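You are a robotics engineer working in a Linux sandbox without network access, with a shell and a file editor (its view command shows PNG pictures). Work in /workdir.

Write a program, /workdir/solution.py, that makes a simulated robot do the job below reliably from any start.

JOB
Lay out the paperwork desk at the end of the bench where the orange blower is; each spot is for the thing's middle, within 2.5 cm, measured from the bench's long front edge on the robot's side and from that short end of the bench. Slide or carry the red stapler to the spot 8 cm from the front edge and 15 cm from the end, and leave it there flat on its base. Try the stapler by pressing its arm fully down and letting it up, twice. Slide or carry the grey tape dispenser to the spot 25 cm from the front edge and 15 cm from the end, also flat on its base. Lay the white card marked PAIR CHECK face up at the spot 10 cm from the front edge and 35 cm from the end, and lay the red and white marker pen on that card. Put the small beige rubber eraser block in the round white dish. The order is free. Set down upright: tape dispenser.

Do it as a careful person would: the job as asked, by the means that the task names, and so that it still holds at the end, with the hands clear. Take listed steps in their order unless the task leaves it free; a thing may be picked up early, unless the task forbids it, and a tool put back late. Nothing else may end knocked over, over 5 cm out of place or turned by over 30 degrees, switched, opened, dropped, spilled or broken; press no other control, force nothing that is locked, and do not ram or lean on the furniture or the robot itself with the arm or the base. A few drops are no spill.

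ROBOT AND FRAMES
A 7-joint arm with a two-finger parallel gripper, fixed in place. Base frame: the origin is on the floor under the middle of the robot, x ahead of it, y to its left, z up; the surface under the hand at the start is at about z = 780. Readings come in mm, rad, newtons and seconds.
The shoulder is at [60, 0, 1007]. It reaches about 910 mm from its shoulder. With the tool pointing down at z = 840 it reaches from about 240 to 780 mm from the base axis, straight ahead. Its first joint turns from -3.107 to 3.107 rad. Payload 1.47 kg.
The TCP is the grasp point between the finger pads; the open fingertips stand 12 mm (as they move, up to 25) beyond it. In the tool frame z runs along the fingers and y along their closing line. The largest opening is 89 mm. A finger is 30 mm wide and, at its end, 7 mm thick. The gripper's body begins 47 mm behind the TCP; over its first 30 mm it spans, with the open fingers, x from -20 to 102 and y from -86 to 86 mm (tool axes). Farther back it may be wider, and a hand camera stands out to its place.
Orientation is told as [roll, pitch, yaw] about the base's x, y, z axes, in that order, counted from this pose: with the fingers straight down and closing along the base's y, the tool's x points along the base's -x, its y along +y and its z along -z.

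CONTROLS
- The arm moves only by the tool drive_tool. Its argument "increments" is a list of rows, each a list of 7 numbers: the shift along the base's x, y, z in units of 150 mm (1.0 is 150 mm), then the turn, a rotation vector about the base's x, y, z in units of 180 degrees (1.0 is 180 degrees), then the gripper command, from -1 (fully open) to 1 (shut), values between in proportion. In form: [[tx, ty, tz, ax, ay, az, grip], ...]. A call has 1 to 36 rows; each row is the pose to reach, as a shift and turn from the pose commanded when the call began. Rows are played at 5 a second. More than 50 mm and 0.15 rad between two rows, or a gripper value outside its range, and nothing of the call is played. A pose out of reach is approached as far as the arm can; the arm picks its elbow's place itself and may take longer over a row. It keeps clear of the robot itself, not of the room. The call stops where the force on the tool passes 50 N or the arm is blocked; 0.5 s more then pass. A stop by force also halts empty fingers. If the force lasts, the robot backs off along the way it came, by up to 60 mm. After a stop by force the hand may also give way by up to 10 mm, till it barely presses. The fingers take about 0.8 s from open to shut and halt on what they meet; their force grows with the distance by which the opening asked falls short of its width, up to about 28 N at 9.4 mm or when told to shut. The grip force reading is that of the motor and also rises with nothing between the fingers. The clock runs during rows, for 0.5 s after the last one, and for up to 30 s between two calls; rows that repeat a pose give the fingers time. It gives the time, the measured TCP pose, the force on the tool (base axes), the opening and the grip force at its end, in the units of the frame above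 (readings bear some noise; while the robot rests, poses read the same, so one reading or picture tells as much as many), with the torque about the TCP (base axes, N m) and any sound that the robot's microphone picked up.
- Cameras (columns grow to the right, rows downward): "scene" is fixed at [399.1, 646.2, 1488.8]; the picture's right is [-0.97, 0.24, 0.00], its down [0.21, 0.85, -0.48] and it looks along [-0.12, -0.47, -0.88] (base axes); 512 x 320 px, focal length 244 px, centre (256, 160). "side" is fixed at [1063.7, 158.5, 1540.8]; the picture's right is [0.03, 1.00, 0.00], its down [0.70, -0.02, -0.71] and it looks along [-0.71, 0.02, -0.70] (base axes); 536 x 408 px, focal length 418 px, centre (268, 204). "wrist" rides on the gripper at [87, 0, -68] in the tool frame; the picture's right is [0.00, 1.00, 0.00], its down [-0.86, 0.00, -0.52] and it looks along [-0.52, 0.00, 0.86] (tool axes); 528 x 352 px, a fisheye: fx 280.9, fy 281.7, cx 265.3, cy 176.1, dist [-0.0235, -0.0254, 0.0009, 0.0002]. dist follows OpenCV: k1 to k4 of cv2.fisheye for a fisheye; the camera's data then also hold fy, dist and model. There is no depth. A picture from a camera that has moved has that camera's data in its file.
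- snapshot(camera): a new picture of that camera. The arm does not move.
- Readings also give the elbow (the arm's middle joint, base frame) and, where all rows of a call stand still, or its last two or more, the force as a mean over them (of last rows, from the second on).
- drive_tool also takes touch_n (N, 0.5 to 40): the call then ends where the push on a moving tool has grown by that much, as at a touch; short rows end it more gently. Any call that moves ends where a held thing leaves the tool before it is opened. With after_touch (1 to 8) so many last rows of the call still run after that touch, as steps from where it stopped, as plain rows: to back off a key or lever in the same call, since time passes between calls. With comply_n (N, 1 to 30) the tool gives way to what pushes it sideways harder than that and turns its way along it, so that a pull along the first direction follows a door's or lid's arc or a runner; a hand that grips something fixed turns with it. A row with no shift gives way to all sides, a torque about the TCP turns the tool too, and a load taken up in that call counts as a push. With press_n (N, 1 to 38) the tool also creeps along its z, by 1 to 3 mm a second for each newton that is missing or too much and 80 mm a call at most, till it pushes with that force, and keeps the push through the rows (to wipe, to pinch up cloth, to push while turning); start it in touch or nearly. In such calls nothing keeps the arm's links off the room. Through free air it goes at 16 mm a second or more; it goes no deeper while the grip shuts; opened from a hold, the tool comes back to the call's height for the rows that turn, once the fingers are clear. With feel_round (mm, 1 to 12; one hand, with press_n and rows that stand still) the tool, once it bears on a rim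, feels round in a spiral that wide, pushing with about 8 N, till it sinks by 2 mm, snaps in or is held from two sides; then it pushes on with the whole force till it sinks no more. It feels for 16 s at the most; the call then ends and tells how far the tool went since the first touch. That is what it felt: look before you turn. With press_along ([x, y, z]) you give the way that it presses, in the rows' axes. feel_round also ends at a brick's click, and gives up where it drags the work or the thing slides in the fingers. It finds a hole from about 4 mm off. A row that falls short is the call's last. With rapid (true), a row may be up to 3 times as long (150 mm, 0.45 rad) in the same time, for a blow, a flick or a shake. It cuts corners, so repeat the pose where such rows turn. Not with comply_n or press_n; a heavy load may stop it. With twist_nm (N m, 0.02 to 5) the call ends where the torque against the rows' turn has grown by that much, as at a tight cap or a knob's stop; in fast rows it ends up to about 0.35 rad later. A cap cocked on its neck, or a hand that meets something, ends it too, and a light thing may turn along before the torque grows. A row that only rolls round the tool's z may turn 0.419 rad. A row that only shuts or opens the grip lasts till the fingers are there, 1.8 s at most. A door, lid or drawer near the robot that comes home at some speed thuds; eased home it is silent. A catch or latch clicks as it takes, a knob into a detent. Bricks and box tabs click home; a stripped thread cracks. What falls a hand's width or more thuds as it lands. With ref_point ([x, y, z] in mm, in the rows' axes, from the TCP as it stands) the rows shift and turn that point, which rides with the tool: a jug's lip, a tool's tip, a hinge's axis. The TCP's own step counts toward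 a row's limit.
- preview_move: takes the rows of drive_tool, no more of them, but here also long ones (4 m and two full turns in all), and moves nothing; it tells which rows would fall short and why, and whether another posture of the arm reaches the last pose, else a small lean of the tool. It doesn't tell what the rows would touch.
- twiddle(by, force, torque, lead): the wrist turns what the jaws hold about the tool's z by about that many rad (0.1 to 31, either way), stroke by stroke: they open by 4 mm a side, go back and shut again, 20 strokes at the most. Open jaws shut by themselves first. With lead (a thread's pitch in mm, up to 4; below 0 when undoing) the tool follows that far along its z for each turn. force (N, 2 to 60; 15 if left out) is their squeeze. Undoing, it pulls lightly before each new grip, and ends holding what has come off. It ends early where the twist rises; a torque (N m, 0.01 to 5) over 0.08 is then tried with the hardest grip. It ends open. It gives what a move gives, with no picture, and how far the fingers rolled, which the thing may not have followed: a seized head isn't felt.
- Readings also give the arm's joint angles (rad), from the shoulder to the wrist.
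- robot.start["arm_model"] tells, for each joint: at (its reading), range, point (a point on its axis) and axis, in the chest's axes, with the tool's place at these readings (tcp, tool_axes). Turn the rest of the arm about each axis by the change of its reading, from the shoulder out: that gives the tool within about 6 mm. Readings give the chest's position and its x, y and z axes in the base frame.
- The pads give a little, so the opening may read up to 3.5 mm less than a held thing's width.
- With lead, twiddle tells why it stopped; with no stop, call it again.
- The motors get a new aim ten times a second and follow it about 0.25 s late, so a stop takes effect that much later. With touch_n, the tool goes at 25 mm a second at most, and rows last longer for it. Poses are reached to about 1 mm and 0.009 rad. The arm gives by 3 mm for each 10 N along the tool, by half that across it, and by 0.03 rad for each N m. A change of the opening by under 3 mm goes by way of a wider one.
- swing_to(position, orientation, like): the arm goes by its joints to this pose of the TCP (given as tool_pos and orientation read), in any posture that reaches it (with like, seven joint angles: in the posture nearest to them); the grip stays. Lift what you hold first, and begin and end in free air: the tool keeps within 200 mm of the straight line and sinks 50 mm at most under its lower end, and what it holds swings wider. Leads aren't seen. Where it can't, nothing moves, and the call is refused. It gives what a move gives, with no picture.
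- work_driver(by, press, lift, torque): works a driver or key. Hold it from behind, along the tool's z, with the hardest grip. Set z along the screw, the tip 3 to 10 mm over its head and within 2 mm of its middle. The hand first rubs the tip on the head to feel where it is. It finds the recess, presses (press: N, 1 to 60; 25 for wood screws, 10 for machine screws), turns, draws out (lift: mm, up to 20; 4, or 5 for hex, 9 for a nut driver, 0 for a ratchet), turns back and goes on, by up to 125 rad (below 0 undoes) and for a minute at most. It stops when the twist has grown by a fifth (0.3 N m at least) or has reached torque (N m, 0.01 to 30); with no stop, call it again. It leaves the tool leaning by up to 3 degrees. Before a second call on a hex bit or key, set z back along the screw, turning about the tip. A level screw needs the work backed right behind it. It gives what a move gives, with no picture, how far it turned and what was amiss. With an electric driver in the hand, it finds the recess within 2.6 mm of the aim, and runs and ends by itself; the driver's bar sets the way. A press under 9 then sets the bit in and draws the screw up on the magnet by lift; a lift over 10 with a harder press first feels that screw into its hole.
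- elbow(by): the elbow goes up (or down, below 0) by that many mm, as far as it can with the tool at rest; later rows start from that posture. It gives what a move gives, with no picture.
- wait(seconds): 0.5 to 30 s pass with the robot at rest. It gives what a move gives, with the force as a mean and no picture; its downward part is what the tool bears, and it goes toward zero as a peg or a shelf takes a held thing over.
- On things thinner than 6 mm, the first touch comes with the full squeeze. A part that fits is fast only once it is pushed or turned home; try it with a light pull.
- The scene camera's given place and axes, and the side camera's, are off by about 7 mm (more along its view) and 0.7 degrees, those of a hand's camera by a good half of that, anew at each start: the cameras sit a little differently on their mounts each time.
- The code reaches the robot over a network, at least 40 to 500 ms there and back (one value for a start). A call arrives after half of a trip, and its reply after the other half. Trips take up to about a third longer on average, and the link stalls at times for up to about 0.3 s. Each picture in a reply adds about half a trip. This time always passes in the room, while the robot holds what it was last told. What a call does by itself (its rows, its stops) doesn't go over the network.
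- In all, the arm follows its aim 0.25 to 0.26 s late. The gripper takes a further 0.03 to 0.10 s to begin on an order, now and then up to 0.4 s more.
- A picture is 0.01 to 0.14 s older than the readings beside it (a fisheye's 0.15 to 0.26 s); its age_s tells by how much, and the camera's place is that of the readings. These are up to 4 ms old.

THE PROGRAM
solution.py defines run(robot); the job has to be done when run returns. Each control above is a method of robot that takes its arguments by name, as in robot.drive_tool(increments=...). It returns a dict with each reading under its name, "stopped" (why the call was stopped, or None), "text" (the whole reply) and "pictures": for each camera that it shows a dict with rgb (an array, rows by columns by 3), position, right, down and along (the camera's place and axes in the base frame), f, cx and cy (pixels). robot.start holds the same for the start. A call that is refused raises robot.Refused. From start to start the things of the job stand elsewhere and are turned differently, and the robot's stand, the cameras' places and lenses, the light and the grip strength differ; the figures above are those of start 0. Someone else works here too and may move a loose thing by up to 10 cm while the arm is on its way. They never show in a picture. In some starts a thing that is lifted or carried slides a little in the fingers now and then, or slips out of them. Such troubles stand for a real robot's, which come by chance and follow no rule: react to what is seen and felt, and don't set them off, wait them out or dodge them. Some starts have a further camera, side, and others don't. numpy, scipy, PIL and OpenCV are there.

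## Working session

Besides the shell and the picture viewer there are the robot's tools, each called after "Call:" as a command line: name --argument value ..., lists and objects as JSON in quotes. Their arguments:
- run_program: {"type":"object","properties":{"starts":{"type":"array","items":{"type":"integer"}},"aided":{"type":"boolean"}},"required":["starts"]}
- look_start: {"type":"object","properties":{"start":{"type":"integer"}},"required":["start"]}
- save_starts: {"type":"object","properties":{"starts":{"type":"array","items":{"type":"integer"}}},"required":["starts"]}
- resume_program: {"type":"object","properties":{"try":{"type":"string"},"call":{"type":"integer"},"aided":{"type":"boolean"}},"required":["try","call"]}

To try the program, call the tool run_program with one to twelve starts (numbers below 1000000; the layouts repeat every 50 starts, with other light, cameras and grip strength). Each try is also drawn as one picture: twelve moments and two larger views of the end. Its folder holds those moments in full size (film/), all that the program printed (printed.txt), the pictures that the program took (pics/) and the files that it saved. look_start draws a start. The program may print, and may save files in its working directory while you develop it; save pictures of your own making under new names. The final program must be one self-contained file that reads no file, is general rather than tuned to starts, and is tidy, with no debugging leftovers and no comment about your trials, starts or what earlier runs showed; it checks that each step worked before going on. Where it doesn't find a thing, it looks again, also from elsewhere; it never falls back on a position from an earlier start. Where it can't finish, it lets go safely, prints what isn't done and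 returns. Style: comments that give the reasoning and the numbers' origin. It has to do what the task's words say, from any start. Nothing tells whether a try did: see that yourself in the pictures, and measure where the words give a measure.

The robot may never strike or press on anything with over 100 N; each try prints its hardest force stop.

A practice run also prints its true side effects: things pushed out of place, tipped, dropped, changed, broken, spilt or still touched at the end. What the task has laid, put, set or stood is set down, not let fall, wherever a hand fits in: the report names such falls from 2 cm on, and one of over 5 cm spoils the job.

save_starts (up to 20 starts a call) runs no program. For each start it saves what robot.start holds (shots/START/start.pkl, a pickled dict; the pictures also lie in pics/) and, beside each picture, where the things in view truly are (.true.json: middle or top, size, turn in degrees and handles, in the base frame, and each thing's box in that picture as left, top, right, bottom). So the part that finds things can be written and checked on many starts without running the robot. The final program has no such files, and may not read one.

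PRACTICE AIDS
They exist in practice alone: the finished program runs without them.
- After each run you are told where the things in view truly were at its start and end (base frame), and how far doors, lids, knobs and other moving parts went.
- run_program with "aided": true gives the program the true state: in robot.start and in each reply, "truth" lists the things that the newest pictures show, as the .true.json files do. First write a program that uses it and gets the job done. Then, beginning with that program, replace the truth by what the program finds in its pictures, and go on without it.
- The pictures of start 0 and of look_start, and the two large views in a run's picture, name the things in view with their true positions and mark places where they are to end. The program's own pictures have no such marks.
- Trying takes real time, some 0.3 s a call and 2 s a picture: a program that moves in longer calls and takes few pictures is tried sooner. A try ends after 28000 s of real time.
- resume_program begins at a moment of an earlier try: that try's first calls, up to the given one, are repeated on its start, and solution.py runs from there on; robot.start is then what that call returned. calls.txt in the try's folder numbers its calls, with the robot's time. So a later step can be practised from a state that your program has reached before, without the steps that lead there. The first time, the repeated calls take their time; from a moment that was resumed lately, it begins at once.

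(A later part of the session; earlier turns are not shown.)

```bash
cd /workdir; ls; ls dev; wc -l dev/v*.py; cat dev/v1.py
```

```text
dev
pics
runs
shots
solution.py
start0
view
build.py
cal.pkl
col.py
common.py
d.txt
data.py
dbg.py
exlib.py
pic.py
replay.py
s.txt
show.py
survey_prog.py
t1.py
t2.py
t3.py
t4.py
t5.py
t6.py
t7.py
t8.py
tmp.pkl
v1.py
v2.py
v3.py
v4.py
v5.py
  287 dev/v1.py
  287 dev/v2.py
   51 dev/v3.py
  255 dev/v4.py
  483 dev/v5.py
 1363 total
"""Lays out the paperwork desk: stapler, tape dispenser, card, pen and eraser.

Everything is found with the wrist camera. Lengths are in mm, angles in degrees
and places in the base frame unless a comment says otherwise.
"""
from dataclasses import dataclass, replace
from itertools import combinations, product

import cv2
import numpy as np
from scipy import ndimage, sparse
from scipy.optimize import least_squares
from scipy.sparse.csgraph import dijkstra
from scipy.spatial import cKDTree
from scipy.spatial.transform import Rotation

# ------------------------------------------------------------------ geometry

BENCH_Z = 780.0                       # as told; the survey measures it again
TOOL_DOWN = np.diag([-1.0, 1.0, -1.0])
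CAMERA_IN_TOOL = np.array([87.0, 0.0, -68.0])
FULL_OPENING = 88.7


def unit(angle):
    return np.array([np.cos(np.radians(angle)), np.sin(np.radians(angle))])


def heading(vector):
    return float(np.degrees(np.arctan2(vector[1], vector[0])))


def wrap(angle, period=360):
    return (angle + period / 2) % period - period / 2


def distance(a, b):
    return np.linalg.norm(a - b, axis=-1)


def turn_z(angle):
    c, s = unit(angle)
    return np.array([[c, -s, 0.0], [s, c, 0.0], [0.0, 0.0, 1.0]])


def tool_axes(yaw, tilt=0.0):
    """Tool turned by yaw and leant about its closing line; at a tilt of 30 the
    camera looks straight down."""
    return Rotation.from_euler("ZY", [yaw, tilt], degrees=True).as_matrix() @ TOOL_DOWN


def box(xs, ys, zs):
    return np.array(list(product(xs, ys, zs)), float)


def tip_length(opening):
    """How far the fingertips stand beyond the TCP: they ride on 55 mm links,
    from the told 12 mm when open to 25 mm half shut."""
    return np.sqrt(55.0 ** 2 - (opening / 2 - 9.0) ** 2) - 29.5


def finger_boxes(opening):
    """The finger on the tool's +y side from its tip to its knuckle, as (x, y, z) spans in
    the tool frame. Like the palm's, the sizes were felt out against the bench's edge."""
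    y, tip = opening / 2, tip_length(opening)
    return [((-15, 15), (y, y + 7.5), (tip - 9, tip)),
            ((-15, 15), (y, y + 14.3), (tip - 42, tip - 9)),
            ((-15, 15), (y, y + 22), (tip - 49, tip - 42)),
            ((-15, 15), (y, y + 31), (tip - 57, tip - 49)),
            ((-16, 16), (20, 53 + 0.8 * y), (-85, tip - 57))]


# The palm, the camera's bracket, the camera, and the round flange as two boxes.
PALM_BOXES = [((-24, 30), (0, 45), (-80, -47)),
              ((30, 88), (0, 20), (-110, -52)),
              ((88, 108), (0, 20), (-110, -68)),
              ((-56, 56), (0, 30), (-110, -80)),
              ((-42, 42), (0, 57), (-110, -80))]


# ------------------------------------------------------------------ pictures

# Colours as (log R/G, log G/B) less the same of the bench top, which takes out
# the lamp's strength and the camera's colour cast. Measured on the things.
COLOURS = {"bench": (0.0, 0.0), "grey": (-0.25, -0.17), "beige": (-0.16, 0.09),
           "tape": (-0.17, 0.22), "red": (0.50, -0.14), "orange": (0.40, 0.80)}


class Picture:
    """A wrist picture with its fisheye geometry and its colour classes."""

    def __init__(self, data, opening, mount, held=None):
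        self.data = data
        self.mount = mount            # shared: the camera's shift and turn on its bracket
        self.told_axes = np.array([data["right"], data["down"], data["along"]], float)
        self.focal = np.array([data["f"], data["fy"]], float)
        self.centre = np.array([data["cx"], data["cy"]], float)
        self.remount()
        self.valid = self._unobstructed(opening, held)
        self._classify()

    def remount(self, mount=None):
        mount = self.mount if mount is None else mount
        self.origin = self.data["position"] + mount[:3] @ self.told_axes
        self.axes = Rotation.from_rotvec(mount[3:]).as_matrix() @ self.told_axes

    def _lens(self, q):
        r = np.hypot(q[..., 0], q[..., 1]) + 1e-9
        angle = np.minimum(np.arctan2(r, q[..., 2]), 1.45)    # the lens model folds beyond
        k1, k2, k3, k4 = self.data["dist"]
        t = angle * angle
        bent = angle * (1 + t * (k1 + t * (k2 + t * (k3 + t * k4))))
        return q[..., :2] * (bent / r)[..., None] * self.focal + self.centre

    def pixels(self, points):
        return self._lens((points - self.origin) @ self.axes.T)

    def slant(self, xy, z):
        """Tangent of the angle off the vertical at which these places are seen."""
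        return distance(xy, self.origin[:2]) / (self.origin[2] - z)

    def on_plane(self, pixels, z):
        """Where the rays of these pixels meet the level plane at z."""
        flat = (np.asarray(pixels, float).reshape(-1, 1, 2) - self.centre) / self.focal
        flat = cv2.fisheye.undistortPoints(flat, np.eye(3), np.array(self.data["dist"], float))
        rays = np.c_[flat[:, 0], np.ones(len(flat))] @ self.axes
        along = (z - self.origin[2]) / np.minimum(rays[:, 2], -1e-3)
        return self.origin[:2] + rays[:, :2] * along[:, None]

    @staticmethod
    def sample(layer, pixels):
        """Reads a layer at a 2-D array of pixels; 0 outside the picture."""
        return cv2.remap(layer, pixels.astype(np.float32), None, cv2.INTER_LINEAR)

    def _unobstructed(self, opening, held):
        """1 where the room shows: inside the fisheye's circle, beside the fingers and
        beside the corners of what they hold."""
        rows, cols = self.data["rgb"].shape[:2]
        valid = np.zeros((rows, cols), np.uint8)
        cv2.circle(valid, tuple(int(c) for c in self.centre), 262, 1, -1)
        valid[-20:] = 0               # the gripper's body shows along the lower edge
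        camera_in_tool = np.array([[0, 1, 0], [-0.856, 0, -0.517], [-0.517, 0, 0.856]])
        for spans, side in product(finger_boxes(opening), (1, -1)):
            corners = box(*[(low - 3, high + 3) for low, high in spans]) * [1, side, 1]
            outline = self._lens((corners - CAMERA_IN_TOOL) @ camera_in_tool.T - self.mount[:3])
            cv2.fillConvexPoly(valid, cv2.convexHull(outline.astype(np.int32)), 0)
        if held is not None:
            cv2.fillConvexPoly(valid, cv2.convexHull(self.pixels(held).astype(np.int32)), 0)
        return valid.astype(np.float32)

    def _classify(self):
        # The 4 grey levels added keep the grain of dark pixels from looking like colour.
        logs = np.log(cv2.GaussianBlur(self.data["rgb"].astype(np.float32), (0, 0), 0.7) + 4)
        chroma = logs[..., :2] - logs[..., 1:]
        # The bench top is the commonest mildly warm colour in any picture of it.
        warm = ((np.abs(chroma - 0.24) < 0.18).all(-1) & (logs[..., 1] > np.log(60))
                & (self.valid > 0))
        bench = np.array([0.25, 0.21])
        for radius in (0.2, 0.08, 0.05, 0.04):
            near = warm & (np.linalg.norm(chroma - bench, axis=-1) < radius)
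            if near.any():
                bench = np.median(chroma[near], axis=0)
        chroma = (chroma - bench).astype(np.float32)
        light = logs[..., 1] - (np.median(logs[..., 1][near]) if near.any() else 0.0)
        far = {name: np.linalg.norm(chroma - np.float32(colour), axis=-1)
               for name, colour in COLOURS.items()}

        def nearer(*names):
            """0 to 1, and 0.5 where another colour is as near as one of these."""
            own = np.min([far[n] for n in names], axis=0)
            other = np.min([far[n] for n in far if n not in names], axis=0)
            return np.clip(0.5 + (other - own) / 0.16, 0, 1)

        def brighter(level):
            return np.clip(0.5 + (light - level) / 0.3, 0, 1)

        # The floor, the shoe box and the stapler's base are under half as bright as
        # the bench; white things in shade are still two thirds as bright.
        lit = brighter(-0.9)
        layers = {
            "bench": nearer("bench") * lit,
            "red": nearer("red"),
            "orange": nearer("orange"),
            "beige": nearer("beige", "tape") * lit,
            "tape": nearer("tape") * lit,
            "grey": nearer("grey", "beige", "tape"),
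            "white": nearer("grey") * brighter(-0.55),
            "paper": nearer("grey") * brighter(0.0),
        }
        self.layers = {name: (layer * self.valid).astype(np.float32)
                       for name, layer in layers.items()}
        # Grey upright faces mirror the bench's colour, so "surely bare bench" asks for
        # a close match; gaps as small as the top's flecks are filled again.
        bare = (far["bench"] < 0.075) & (light > -0.55) & (self.valid > 0)
        gaps, _ = ndimage.label(~bare)
        bare |= np.bincount(gaps.ravel())[gaps] < 60
        # Small islands are things of the bench's colour, such as the shoes' insoles.
        islands, _ = ndimage.label(ndimage.binary_opening(bare, iterations=2))
        self.layers["bare"] = np.float32((islands > 0) & (np.bincount(islands.ravel())[islands] > 2500))
        self.layers["grain"] = (logs[..., 1] - cv2.GaussianBlur(logs[..., 1], (0, 0), 4))


class Grid:
    """A level raster over all that the arm can reach; rows run along y."""

    def __init__(self, step, low=(-150.0, -450.0), high=(950.0, 850.0)):
        self.step, self.low = step, np.array(low, float)
        self.xy = np.stack(np.meshgrid(*[np.arange(a, b, step) for a, b in zip(low, high)]), -1)

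    def pixels(self, picture, z):
        return picture.pixels(np.dstack([self.xy, np.full(self.xy.shape[:2], z)]))

    def places(self, cells):
        return self.low + np.asarray(cells, float) * self.step

    def cells(self, xy):
        """(rows, columns) of the cells nearest to these places."""
        cells = np.rint((xy - self.low) / self.step).astype(int)
        rows, cols = self.xy.shape[:2]
        return np.clip(cells[..., 1], 0, rows - 1), np.clip(cells[..., 0], 0, cols - 1)

    def heights(self, points):
        """The highest of the points in each cell; -1000 where there is none."""
        heights = np.full(self.xy.shape[:2], -1000.0)
        inside = ((points[:, :2] > self.low) & (points[:, :2] < self.xy[-1, -1])).all(axis=1)
        np.maximum.at(heights, self.cells(points[inside, :2]), points[inside, 2])
        return heights


def match_flecks(pictures, z):
    """Pairs of pixels, in two pictures each, that show the same fleck of the bench top."""
    grid = Grid(1.5)
    half, reach = 10, 10              # cells: 3 cm patches, sought within the mount's error
    plans = []
    for picture in pictures:
        pixels = grid.pixels(picture, z)
        bench = picture.sample(picture.layers["bench"], pixels) > 0.3
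        bench &= picture.slant(grid.xy, z) < 0.9
        clear = cv2.erode(bench.astype(np.uint8), np.ones((2 * half + 5,) * 2, np.uint8),
                          borderValue=0)
        plans.append((picture.sample(picture.layers["grain"], pixels), clear))
    matches = []
    for i, j in combinations(range(len(pictures)), 2):
        (one, clear_one), (two, clear_two) = plans[i], plans[j]
        flecks = cv2.goodFeaturesToTrack(one, 40, 0.05, 12, mask=clear_one & clear_two)
        pairs = []
        for col, row in ([] if flecks is None else flecks[:, 0].astype(int)):
            wide = half + reach
            if min(col, row) < wide or row + wide >= one.shape[0] or col + wide >= one.shape[1]:
                continue
            fit = cv2.matchTemplate(two[row - wide:row + wide + 1, col - wide:col + wide + 1],
                                    one[row - half:row + half + 1, col - half:col + half + 1],
                                    cv2.TM_CCOEFF_NORMED)
            _, best, _, (x, y) = cv2.minMaxLoc(fit)
            if best > 0.75 and 0 < x < 2 * reach and 0 < y < 2 * reach:
                shift = [x + peak(fit[y, x - 1:x + 2]) - reach, y + peak(fit[y - 1:y + 2, x]) - reach]
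                pairs.append([(col, row), (col + shift[0], row + shift[1])])
        if pairs:
            points = np.dstack([grid.places(pairs), np.full((len(pairs), 2), z)])
            matches.append((pictures[i], pictures[i].pixels(points[:, 0]),
                            pictures[j], pictures[j].pixels(points[:, 1])))
    return matches


def peak(three):
    """Offset of the top of the parabola through three samples."""
    return 0.5 * (three[0] - three[2]) / min(three[0] - 2 * three[1] + three[2], -1e-9)


def calibrate(pictures, mount):
    """Finds how the camera really sits, and the bench's height, by making the flecks
    of the bench top coincide between differently turned views. Returns that height."""
    matches = match_flecks(pictures, BENCH_Z)
    told_error = np.array([4.0, 4.0, 4.0, 0.007, 0.007, 0.007, 3.0])

    def misfit(x):
        for picture in pictures:
            picture.remount(x[:6])
        apart = [(a.on_plane(in_a, BENCH_Z + x[6]) - b.on_plane(in_b, BENCH_Z + x[6])).ravel()
                 for a, in_a, b, in_b in matches]
        return np.concatenate(apart + [x / told_error])

    fit = least_squares(misfit, np.zeros(7), x_scale=told_error, loss="soft_l1", f_scale=0.7)
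    mount[:] = fit.x[:6]
    for picture in pictures:
        picture.remount()
    return BENCH_Z + fit.x[6]
```

```bash
cd /workdir; cat dev/v2.py
```

```text
from v1 import *
# --------------------------------------------------------------------- bench


@dataclass
class Bench:
    corner: np.ndarray                # where the front edge meets the blower's end
    along: np.ndarray                 # along the front edge, away from that end
    inward: np.ndarray                # square to the front edge, away from the robot
    z: float

    def spot(self, from_end, from_front):
        return self.corner + from_end * self.along + from_front * self.inward

    def margins(self, xy):
        """Distances from the end and from the front edge."""
        return (xy - self.corner) @ np.array([self.along, self.inward]).T


def mosaic(grid, pictures, layer, z):
    """Mean of a layer over the pictures, as seen from straight above and true for
    level z, and how much it was seen. Steep views count more than slanting ones."""
    total = np.zeros(grid.xy.shape[:2], np.float32)
    seen = np.zeros_like(total)
    for picture in pictures:
        pixels = grid.pixels(picture, z)
        weight = (1 + picture.slant(grid.xy, z).astype(np.float32) ** 2) ** -3
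        total += weight * picture.sample(picture.layers[layer], pixels)
        seen += weight * picture.sample(picture.valid, pixels)
    return total / np.maximum(seen, 1e-6), seen > 0.02


def crossings(profiles, offsets):
    """For each profile, the offset nearest to 0 at which it falls through 0.5, or nan."""
    before, after = profiles[:, :-1] - 0.5, profiles[:, 1:] - 0.5
    falls = (before > 0) & (after <= 0)
    at = offsets[:-1] + np.diff(offsets) * before / np.where(falls, before - after, 1)
    best = np.argmin(np.where(falls, np.abs(at), np.inf), axis=1)
    return np.where(falls.any(axis=1), at[np.arange(len(at)), best], np.nan)


def rough_bench(pictures, z):
    """The front edge is the longest straight border of the bench's colour that has the
    robot outside it; the end is the border square to it that is nearest to the blower."""
    grid = Grid(4.0)
    colour, seen = mosaic(grid, pictures, "bench", z)
    patches, count = ndimage.label((colour > 0.5) & seen)
    orange, _ = mosaic(grid, pictures, "orange", z + 50)      # top of the blower's foot
    blower = grid.xy[ndimage.binary_opening((orange > 0.5) & seen, iterations=3)]
    if not count or not len(blower):
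        return None
    top = ndimage.binary_fill_holes(patches == 1 + np.argmax(np.bincount(patches.ravel())[1:]))
    border = grid.xy[top & ndimage.binary_dilation(~top & seen)]

    def outer_edge(inward):
        """How many border cells lie on the outermost line across this direction."""
        depth = border @ inward
        levels = np.percentile(depth, 0.5) + np.arange(0, 30, 2.0)
        counts = (np.abs(depth - levels[:, None]) < 4).sum(axis=1)
        return counts.max(), levels[np.argmax(counts)]

    lines = [(*outer_edge(unit(angle)), angle) for angle in np.arange(-90, 90.1, 0.5)]
    support, front, angle = max(line for line in lines if line[1] > 0)
    inward = unit(angle)
    ends = [(*outer_edge(unit(angle + side)), angle + side) for side in (-90, 90)]
    end_support, end, end_angle = min(
        ends, key=lambda e: abs(np.median(blower @ unit(e[2])) - e[1]))
    if min(support, end_support) < 25:                        # under about 15 cm of edge
        return None
    return Bench(front * inward + end * unit(end_angle), unit(end_angle), inward, z)


def refine_bench(bench, pictures):
    """Fits both edges to the pictures taken from over the top, where its side is hidden."""
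    offsets = np.arange(-14.0, 14.1, 1.0)
    found = [[], []]
    for picture, edge in product(pictures, (0, 1)):
        inward, along = (bench.along, bench.inward) if edge == 0 else (bench.inward, bench.along)
        if bench.margins(picture.origin[:2])[edge] < 20:
            continue
        line = bench.corner + np.arange(15, (400, 800)[edge], 8.0)[:, None] * along
        xy = line[:, None] - offsets[:, None] * inward
        pixels = picture.pixels(np.dstack([xy, np.full(xy.shape[:2], bench.z)]))
        at = crossings(picture.sample(picture.layers["bench"], pixels), offsets)
        steep = picture.slant(line, bench.z) < 1
        good = np.isfinite(at) & steep & (picture.sample(picture.valid, pixels).min(axis=1) > 0.9)
        found[edge].extend(line[good] - at[good, None] * inward)
    if min(map(len, found)) < 10:
        return bench

    def moved(x):
        turn = turn_z(x[2])[:2, :2]
        return Bench(bench.corner + x[:2], turn @ bench.along, turn @ bench.inward, bench.z)

    def misfit(x):
        return np.concatenate([moved(x).margins(np.array(found[e]))[:, e] for e in (0, 1)])

    return moved(least_squares(misfit, np.zeros(3), loss="cauchy", f_scale=1.0).x)


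# -------------------------------------------------------------------- things


def loft(*stations):
    """Corners of a bar along x, from stations of (x, half width, low z, high z). Points
    are added between them, since the fisheye bends long straight edges."""
    stations = np.array(stations, float)
    xs = np.union1d(stations[:, 0], np.arange(stations[0, 0], stations[-1, 0], 15.0))
    width, low, high = (np.interp(xs, stations[:, 0], stations[:, k]) for k in (1, 2, 3))
    return np.vstack([np.c_[xs, side * width, z] for side in (-1, 1) for z in (low, high)])


def ring(radius, z, step=15):
    return np.array([[*(radius * unit(a)), z] for a in range(0, 360, step)])


def rod(start, end, radius):
    """A cylinder along x, with its axis 9 mm over the bench as the pen's is."""
    return np.vstack([ring(radius, x)[::2, [2, 0, 1]] + [0, 0, 9]
                      for x in np.linspace(start, end, 4)])


def tops(*blocks):
    """Points 4 mm apart on blocks of (from x, to x, half width, height)."""
    def spread(low, high):
        return np.linspace(low, high, int((high - low) / 4) + 2)
    return np.vstack([box(spread(a, b), spread(-half, half), [top]) for a, b, half, top in blocks])


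@dataclass(eq=False)
class Kind:
    """What a thing looks like, measured on wrist pictures from all sides. Its x is its
    length, with the origin on the bench under its middle."""
    name: str
    size: tuple                       # length, width, height
    parts: list                       # (colour layer, corners of a convex piece)
    period: int                       # the turn after which it looks the same; 0 if round
    sure: float                       # a fit's least score; look-alikes stay under it
    body: np.ndarray                  # points all over its top, for keeping clear of it
    hollow: float = 0.0               # share of its width, in the middle, of any colour


TAPE_ROLL = np.vstack([ring(28.5, y)[:, [0, 2, 1]] + [30, 0, 43] for y in (-9.5, 9.5)])
STAPLER = Kind(
    "stapler", (150, 38, 57),
    [("red", loft((-67, 9, 45, 51), (-62, 14.5, 42, 52), (-45, 17, 39, 52), (0, 17.5, 32, 47),
                  (45, 17, 24, 40), (68, 15, 21, 36), (73.5, 10, 25, 34)))],
    360, 0.55, tops((-75, 0, 19, 57), (0, 75, 19, 50)))
DISPENSER = Kind(
    "tape dispenser", (150, 58, 72),
    [("tape", np.vstack([TAPE_ROLL[TAPE_ROLL[:, 2] > 35],
                         loft((-63, 9.5, 55, 55), (25, 9.5, 71, 71))])),
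     ("grey", loft((-73, 26, 25, 52), (-58, 27, 25, 52), (30, 27, 25, 44), (72, 26, 15, 30)))],
    360, 0.42, tops((-75, -55, 29, 54), (-55, 75, 29, 46), (-60, -15, 10, 64), (-15, 58, 10, 72)))
CARD = Kind("card", (127, 76, 2), [("paper", loft((-63.5, 38, 2, 2), (63.5, 38, 2, 2)))],
            180, 0.55, tops((-63.5, 63.5, 38, 2)))
PEN = Kind("marker pen", (135, 20, 18),
           [("red", rod(23, 67, 9)), ("white", rod(-58, 21, 8)), ("red", rod(-67, -60, 8))],
           360, 0.4, tops((-67.5, 67.5, 9, 18)))
ERASER = Kind("eraser", (56, 40, 16), [("beige", loft((-28, 20, 4, 16), (28, 20, 4, 16)))],
              180, 0.5, tops((-28, 28, 20, 16)))
DISH = Kind("dish", (90, 90, 46), [("white", np.vstack([ring(45, 45), ring(43, 30)]))],
            0, 0.56, np.vstack([ring(radius, 46, 5) for radius in range(5, 46, 5)]), hollow=0.85)
KINDS = (ERASER, DISH, STAPLER, DISPENSER, CARD, PEN)


@dataclass
class Thing:
    kind: Kind
    xy: np.ndarray
    yaw: float
    z: float                          # of what it lies on
    score: float = 0.0                # share of its outline that the pictures bear out

    def world(self, points):
        return points @ turn_z(self.yaw).T + [*self.xy, self.z]

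    def body(self):
        return self.world(self.kind.body)

    def gap(self, xy):
        """Distance of places from its outline in plan; below 0 inside."""
        if not self.kind.period:
            return distance(xy, self.xy) - self.kind.size[0] / 2
        beyond = np.abs((xy - self.xy) @ turn_z(self.yaw)[:2, :2]) - np.array(self.kind.size[:2]) / 2
        return np.linalg.norm(np.maximum(beyond, 0), axis=-1) + np.minimum(beyond.max(axis=-1), 0)

    def gap_to(self, other):
        return self.gap(other.body()[:, :2]).min()


def outline(thing, corners, picture):
    """Points all round a piece's outline in a picture, in the thing's own frame, with the
    outward normals in pixels."""
    hull = cv2.convexHull(picture.pixels(thing.world(corners)).astype(np.float32),
                          returnPoints=False)[:, 0]
    loop = corners[np.append(hull, hull[0])]
    pixels = picture.pixels(thing.world(loop))
    sides = np.diff(pixels, axis=0)
    run = np.append(0, np.cumsum(np.linalg.norm(sides, axis=1)))
    at = np.linspace(0, run[-1], int(np.clip(run[-1] / 3, 6, 120)), endpoint=False) + 0.01
    side = sides[np.clip(np.searchsorted(run, at) - 1, 0, len(sides) - 1)]
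    normals = side[:, ::-1] * [1, -1] / (np.linalg.norm(side, axis=1, keepdims=True) + 1e-9)
    return np.stack([np.interp(at, run, loop[:, k]) for k in range(3)], axis=1), normals


def fit_outline(thing, pictures):
    """Shifts and turns a guess till its outline lies on the colour's edges. The score is
    the share of the outline that does, less where the inside has another colour. Stretches
    that can't show, like the white pen's on the white card, count for little."""
    depths = thing.kind.hollow + (1 - thing.kind.hollow) * np.array([0.4, 0.75])[:, None, None]
    for reach in (9, 6, 4, 3):
        offsets = np.arange(-reach, reach + 0.1, 1.0)
        nudged = [replace(thing, xy=thing.xy + d[:2], yaw=thing.yaw + d[2]) for d in np.eye(3)]
        rows, profiles, filled, shown = [], [], [], []
        for picture in pictures:
            share = []
            for layer, corners in thing.kind.parts:
                points, normals = outline(thing, corners, picture)
                pixels = picture.pixels(thing.world(points))
                lines = pixels[:, None] + offsets[:, None] * normals[:, None]
                valid = picture.sample(picture.valid, lines).min(axis=1) > 0.9
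                profiles.append(picture.sample(picture.layers[layer], lines)[valid])
                shifts = np.stack([picture.pixels(t.world(points)) - pixels for t in nudged], axis=1)
                rows.append((shifts * normals[:, None]).sum(axis=2)[valid])
                inner = pixels.mean(axis=0) + depths * (pixels - pixels.mean(axis=0))
                filled.extend(picture.sample(picture.layers[layer], inner)[:, valid].ravel())
                share.extend(valid)
            shown.append(np.mean(share))
        rows, profiles = np.vstack(rows), np.vstack(profiles)
        gaps = crossings(profiles, offsets)
        found = np.isfinite(gaps)
        if found.sum() < 10 or max(shown) < 0.5:
            return replace(thing, score=0.0)
        step = np.zeros(3)
        for _ in range(5):            # reweighted, so that a neighbour's edge doesn't pull
            weights = 1 / (1 + ((gaps[found] - rows[found] @ step) / (reach / 4)) ** 2)
            weighted = rows[found] * weights[:, None]
            step = np.linalg.solve(weighted.T @ rows[found] + 0.05 * np.eye(3), weighted.T @ gaps[found])
        thing = replace(thing, xy=thing.xy + step[:2], yaw=thing.yaw + step[2] * bool(thing.kind.period))
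    hits = np.sum(np.abs(gaps - rows @ step)[found] < 2.0)
    blended = np.sum(profiles.min(axis=1) > 0.5) if thing.kind is PEN else 0
    return replace(thing, score=hits / (len(gaps) - 0.75 * blended) * min(1.0, np.mean(filled) / 0.6))


def guesses(kind, pictures, z, grid, count=4):
    """The places and turns at which a thing's plan view matches the colours best."""
    span = int(max(kind.size) / 2 / grid.step) + 6

    def stencil(plan):
        hull = cv2.convexHull(np.rint(plan + span).astype(np.int32))
        return cv2.fillConvexPoly(np.zeros((2 * span + 1,) * 2, np.float32), hull, 1.0)

    views = []
    for layer, corners in kind.parts:
        colour, seen = mosaic(grid, pictures, layer, z + np.percentile(corners[:, 2], 70))
        views.append((colour - 0.5) * seen)
    best = np.full(grid.xy.shape[:2], -9.0, np.float32)
    best_yaw = np.zeros_like(best)
    for yaw in range(0, kind.period or 1, 10):
        match, area = 0.0, 0.0
        for view, (_, corners) in zip(views, kind.parts):
            plan = (corners @ turn_z(yaw).T)[:, :2] / grid.step
            inside = stencil(plan)
            around = cv2.dilate(inside, np.ones((7, 7))) - inside
            if kind.hollow:
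                inside -= stencil(plan * kind.hollow)
            kernel = inside - around * inside.sum() / around.sum()
            weight = np.sqrt(inside.sum())
            match = match + cv2.filter2D(view, -1, kernel / weight, borderType=cv2.BORDER_CONSTANT)
            area += weight
        better = match / area > best
        best[better], best_yaw[better] = (match / area)[better], yaw
    peaks = np.argwhere((best == ndimage.maximum_filter(best, size=11)) & (best > 0.25))
    peaks = sorted(map(tuple, peaks), key=lambda cell: -best[cell])[:count]
    flips = (0, 180) if kind.period == 360 else (0,)
    return [Thing(kind, grid.xy[cell], float(best_yaw[cell]) + flip, z) for cell in peaks for flip in flips]


def find(kind, pictures, z, grid, expected=()):
    """The best fit of a thing in these pictures, or None if none is convincing."""
    fits = []
    for guess in [*expected, *guesses(kind, pictures, z, grid)]:
        steep = [p for p in pictures if p.slant(guess.xy, z) < 0.9]
        fits.append(fit_outline(guess, steep or pictures))
    best = max(fits, key=lambda thing: thing.score, default=None)
    return best if best and best.score >= kind.sure else None
```

```bash
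cd /workdir; cat dev/v3.py dev/v4.py
```

```text
from v2 import *
# ----------------------------------------------------------------- obstacles


class Clutter:
    """Height map of all that stands on the bench and is no part of the job. Space starts
    out full, and each ray that ends on bare bench empties what it passes through."""
    LEVELS = np.arange(6.0, 200.0, 8.0)
    BLOWER_HEIGHT, OTHER_HEIGHT = 190.0, 112.0    # measured: the blower, the shoes' heels

    def __init__(self, bench, pictures):
        self.bench = bench
        corners = np.array([bench.spot(u, v) for u in (0, 950) for v in (0, 600)])
        self.grid = Grid(4.0, corners.min(axis=0), corners.max(axis=0))
        margins = bench.margins(self.grid.xy)
        self.ground = (margins.min(axis=-1) > 12) & (margins < (950, 600)).all(axis=-1)
        self.full = np.repeat(self.ground[None], len(self.LEVELS), axis=0)
        orange, seen = mosaic(self.grid, pictures, "orange", bench.z + 50)
        blower = ndimage.binary_opening((orange > 0.5) & seen, iterations=3)
        self.limit = np.where(ndimage.distance_transform_edt(~blower) * self.grid.step < 60,
                              self.BLOWER_HEIGHT, self.OTHER_HEIGHT)
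        # Worn patches and scraps of tape are never "bare", but still near the bench's colour.
        colour, seen = mosaic(self.grid, pictures, "bench", bench.z)
        self.covered = (colour < 0.3) & seen
        for picture in pictures:
            self.carve(picture)

    def carve(self, picture):
        for level, full in zip(self.LEVELS, self.full):
            xy = self.grid.xy[full]
            pixels = picture.pixels(np.c_[xy, np.full(len(xy), self.bench.z + level)])
            full[full] = ndimage.map_coordinates(picture.layers["bare"], pixels.T[::-1], order=0) < 0.5

    def exempt(self, thing):
        """Where a thing of the job lies, nothing else stands."""
        self.ground &= thing.gap(self.grid.xy) > 8

    def points(self):
        """The tops of what is left. It counts only if it rises from a covered part of the
        bench and overhangs that by 45 degrees and 16 mm at most; the rest is space that
        no picture happened to show against bare bench."""
        feet = self.full[0] & self.ground
        solid = ndimage.binary_propagation(
            ndimage.binary_opening(feet & self.covered, iterations=2), mask=feet)
        near = ndimage.binary_dilation(solid, iterations=4) & self.ground
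        heights = np.zeros(solid.shape)
        for level, full in zip(self.LEVELS, self.full):
            solid = full & near & ndimage.binary_dilation(solid, iterations=2)
            heights[solid] = level + 8
        heights = np.minimum(heights, self.limit)
        return np.c_[self.grid.xy[heights > 0], self.bench.z + heights[heights > 0]]
from v3 import *
# ----------------------------------------------------------------------- arm

SHOULDER = np.array([60.0, 0.0, 1007.0])


class Trouble(Exception):
    """A step can't be done."""


@dataclass
class Pose:
    xyz: np.ndarray
    yaw: float
    tilt: float = 0.0

    def __post_init__(self):
        self.axes = tool_axes(self.yaw, self.tilt)

    @staticmethod
    def of_camera(xy, z, yaw, tilt):
        return Pose(np.append(xy, z) - tool_axes(yaw, tilt) @ CAMERA_IN_TOOL, yaw, tilt)

    def raised(self, by):
        return replace(self, xyz=self.xyz + [0, 0, by])

    def backed_to(self, z):
        """Drawn back along the fingers till the TCP is at this height."""
        return replace(self, xyz=self.xyz + self.axes[:, 2] * (z - self.xyz[2]) / self.axes[2, 2])

    def twist(self):
        """The wrist's last joint is at mid-range when the camera faces away from the robot."""
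        return self.yaw - heading(self.xyz) + 180

    def untwisted(self):
        """The same pose with its yaw counted so that the wrist can get there."""
        return replace(self, yaw=self.yaw - self.twist() + wrap(self.twist()))

    def towards(self, other, count):
        return [Pose(self.xyz + share * (other.xyz - self.xyz),
                     self.yaw + share * (other.yaw - self.yaw),
                     self.tilt + share * (other.tilt - self.tilt))
                for share in np.arange(1, count + 1) / count]

    def strain(self):
        """0 for an easy pose, over 100 for one that the arm can't take. The wrist, 247 mm
        behind the TCP, gets 712 mm from the shoulder, and twists by about 160 degrees."""
        stretch = distance(self.xyz - 247 * self.axes[:, 2], SHOULDER)
        twist = abs(self.twist())
        return (max(0, stretch - 675) / 4 + max(0, twist - 105) / 6
                + 200 * (stretch > 702 or twist > 155))

    def clearance(self, points, boxes):
        """Least gap between the points and boxes of the hand that come in along the
        fingers. The boxes are taken as solid from one side of the hand to the other."""
        x, y, z = ((points - self.xyz) @ self.axes).T
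        y = np.abs(y)
        return min(np.max([xs[0] - x, x - xs[1], y - ys[1], z - zs[1]], axis=0).min(initial=99)
                   for xs, ys, zs in boxes)


def hand_boxes(opening):
    return finger_boxes(opening) + PALM_BOXES


class Arm:
    def __init__(self, robot):
        self.robot = robot
        self.state = robot.start
        self.grip = None

    @property
    def pose(self):
        _, tilt, yaw = np.degrees(self.state["orientation"])
        return Pose(np.array(self.state["tool_pos"], float), yaw, tilt).untwisted()

    @property
    def opening(self):
        return self.state["gripper_width"]

    def push(self):
        """The upward force on the tool."""
        return self.state.get("mean force", self.state["force"])[2]

    def swing(self, pose):
        """Goes to a pose by the joints, ending with the elbow up and the wrist at mid-range."""
        self.state = self.robot.swing_to(
            position=pose.xyz.tolist(), orientation=np.radians([0, pose.tilt, pose.yaw]).tolist(),
            like=[np.radians(heading(pose.xyz)), -0.5, 0, 1.7, 0, 1.4, 0])

    def drive(self, rows, **options):
        self.state = self.robot.drive_tool(
            increments=[[*map(float, row), self.grip] for row in rows], **options)
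        return not self.state["stopped"]

    def follow(self, poses, step=40.0, **options):
        """Goes through the poses, step mm a row. False if the robot stopped on the way."""
        path, last = [], self.pose
        for pose in poses:
            # Under 5 degrees a row keeps a call's whole turn under half a circle.
            turn = np.hypot(pose.yaw - last.yaw, pose.tilt - last.tilt)
            path += last.towards(pose, int(max(distance(pose.xyz, last.xyz) / step, turn / 4.9)) + 1)
            last = pose
        for first in range(0, len(path), 34):
            part = path[first:first + 34]
            now = Rotation.from_euler("xyz", self.state["orientation"]).as_matrix() @ TOOL_DOWN
            rows = [[*(pose.xyz - self.state["tool_pos"]) / 150,
                     *Rotation.from_matrix(pose.axes @ now.T).as_rotvec() / np.pi] for pose in part]
            # The arm lags by 0.25 s and a picture by as much again: two rows of rest.
            if not self.drive(rows + rows[-1:] * 2, **options) or not self.near(part[-1], 9):
                return False
        return True

    def near(self, pose, gap):
        now = self.pose
        return (distance(now.xyz, pose.xyz) < gap
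                and np.hypot(wrap(now.yaw - pose.yaw), now.tilt - pose.tilt) < 3)

    def go(self, pose, step=40.0, **options):
        """Goes to a pose, and once more if it ended short. True if it got there."""
        arrived = self.follow([pose], step, **options)
        if arrived and not self.near(pose, 1.5):
            arrived = self.follow([pose], step, **options)
        return arrived and self.near(pose, 5)

    def set_opening(self, opening):
        grip = float(np.clip(1 - 2 * opening / FULL_OPENING, -1, 1))
        if grip != self.grip:
            self.grip = grip
            self.drive([[0.0] * 6] * 3)


# ------------------------------------------------------------------ planning


@dataclass
class Grip:
    """A way to put the fingers on a thing, in the thing's own frame."""
    x: float                          # along its length
    tips: float                       # height of the fingertips over its base
    width: float                      # the opening while they work
    opening: float                    # the opening on the way in and out
    cost: float                       # how much worse than the best way, as mm of clearance
    turn: float = 0.0                 # of the tool against the thing
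    tilt: float = 0.0
    firm: bool = True                 # False: only good for getting it out of a corner

    def pose(self, thing):
        """The lower corner of a leaning fingertip counts for the height, and the point
        12 mm up the pad for the place."""
        yaw, lean = thing.yaw + self.turn, np.radians(self.tilt)
        height = self.tips + 15 * abs(np.sin(lean)) + 12 * np.cos(lean)
        pad = thing.world(np.array([self.x, 0.0, height]))
        return Pose(pad - (tip_length(self.width) - 12) * tool_axes(yaw, self.tilt)[:, 2],
                    yaw, self.tilt)


def variants(grips, turns=(0, 180), tilts=(0,)):
    return [replace(grip, turn=grip.turn + turn, tilt=tilt, cost=grip.cost + abs(tilt) / 8)
            for grip, turn, tilt in product(grips, turns, tilts)]


LEANS = (0, 12, 24, 34, -12)
ALL_ROUND = range(0, 360, 15)
# Low, in the middle and with 7 mm to spare beside each finger is best. The other grips
# are for things that stand close to their neighbours.
GRIPS = {
    STAPLER: variants([Grip(x, tips, 36, 36 + spare, abs(x) / 8 + (tips > 10) * 4 + (14 - spare) / 2)
                       for x in (0, -18, 18, -36, 36, -54, 54) for tips in (5, 22)
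                       for spare in (14, 9)], tilts=LEANS),
    DISPENSER: variants([Grip(x, tips, 58, 58 + spare, abs(x) / 3 + (tips - 12) / 4 + (14 - spare) / 2,
                              firm=abs(x) < 20)
                         for x in (0, -14, 14, -45, 45) for tips in (12, 20, 28)
                         for spare in (14, 9)]
                        + [Grip(26, 49, 19, 34, 16, firm=False)], tilts=LEANS),
    PEN: variants([Grip(x, 2.5, 16, 34, abs(x) / 5) for x in (0, -15, 15, -30, 30)], tilts=(0, 15)),
    # Only when held by its narrow side does the eraser fit into the dish with the fingers.
    ERASER: variants([Grip(0, 3, 40, 56, 0), Grip(0, 6, 40, 49, 4),
                      Grip(0, 3, 56, 70, 12, turn=90, firm=False)]),
    # The card is too thin to pinch: shut fingers press on it and slide it.
    CARD: variants([Grip(0, 2, 0, 0, 0)], ALL_ROUND),
    # Fingers spread inside the dish, above an eraser on its floor, drag it.
    DISH: variants([Grip(0, 29, 56, 38, 0)], ALL_ROUND),
}
# Near the front of the stapler's arm, where its top is 57 mm high.
PRESSES = variants([Grip(-41, 57, 0, 0, 0)], (0, 90, 180, 270))


def crowding(clearance):
    """Cost of a gap: none from 12 mm on, and steep below the 3 mm that fits may be off."""
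    return np.maximum(0, 12 - clearance) * 0.7 + np.maximum(0, 3 - clearance) * 2


def underside(thing, grip):
    """Points under the hand and the thing that it holds."""
    pose = grip.pose(thing)
    hand = np.vstack([tops((*xs, ys[1], zs[1])) for xs, ys, zs in hand_boxes(grip.width)])
    return np.vstack([hand @ pose.axes.T + pose.xyz, thing.world(thing.kind.body * [1, 1, 0])])


def plan_route(bench, obstacles, thing, goal, grip, toll):
    """The cheapest way for a held thing to its goal, as (xy, yaw, lift needed) every 15 mm.
    It turns at one place. Each mm that it must be lifted adds toll to the cost of a mm of
    the way, and obstacles close beside it or the bench's edge add some too."""
    ends = np.array([thing.xy, goal.xy])
    grid = Grid(5.0, ends.min(axis=0) - 260, ends.max(axis=0) + 260)
    heights = grid.heights(obstacles - [0, 0, bench.z])
    margin = bench.margins(grid.xy).min(axis=-1)
    patch = Grid(grid.step, (-150, -150), (151, 151))

    def lift_needed(yaw):
        below = underside(replace(thing, xy=np.zeros(2), yaw=yaw, z=0.0), grip)
        shape = patch.heights(-below)     # mirrored, as a dilation wants it
        return np.maximum(0, ndimage.grey_dilation(heights, footprint=shape > -1000, structure=shape))

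    def price(lift):
        return (1 + toll * (lift + 0.3 * ndimage.maximum_filter(lift, size=7))
                + 3 * (margin < 50) + 100 * (margin < 15))

    def spread(lift, source):
        index = np.arange(lift.size).reshape(lift.shape)
        cost = price(lift).ravel()
        one, two, length = [], [], []
        for a, b, long in ((index[1:], index[:-1], 1), (index[:, 1:], index[:, :-1], 1),
                           (index[1:, 1:], index[:-1, :-1], 1.414),
                           (index[1:, :-1], index[:-1, 1:], 1.414)):
            one.append(a.ravel())
            two.append(b.ravel())
            length.append(long * (cost[one[-1]] + cost[two[-1]]) / 2)
        graph = sparse.csr_matrix((np.hstack(length), (np.hstack(one), np.hstack(two))),
                                  shape=(lift.size,) * 2)
        return dijkstra(graph, False, index[grid.cells(source)], return_predecessors=True)

    def trace(before, cell):
        cells = [cell]
        while before[cells[-1]] >= 0:
            cells.append(before[cells[-1]])
        return cells

    yaws = np.linspace(thing.yaw, goal.yaw, int(abs(goal.yaw - thing.yaw) / 15) + 2)
    lifts = [lift_needed(yaw) for yaw in yaws]
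    turning = np.max(lifts, axis=0)
    (out, to_start), (home, to_goal) = spread(lifts[0], thing.xy), spread(lifts[-1], goal.xy)
    corner = np.argmin(out + home + 10 * price(turning).ravel())
    first, second = trace(to_start, corner)[::-1], trace(to_goal, corner)
    turn = [corner] * len(yaws)
    xy = grid.xy.reshape(-1, 2)[first + turn + second]
    xy[0], xy[-1] = ends
    yaw = np.r_[[thing.yaw] * len(first), yaws, [goal.yaw] * len(second)]
    lift = np.r_[lifts[0].ravel()[first], turning.ravel()[turn], lifts[-1].ravel()[second]]
    # At both ends the hand is known to fit, whatever the coarse raster says.
    lift[(distance(xy, ends[0]) < 14) | (distance(xy, ends[1]) < 14)] = 0
    lift = ndimage.maximum_filter1d(lift, 11)
    xy[2:-2] = ndimage.uniform_filter1d(xy, 5, axis=0)[2:-2]
    return [(xy[k], yaw[k], lift[k]) for k in [*range(0, len(xy) - 2, 3), -1]]
```

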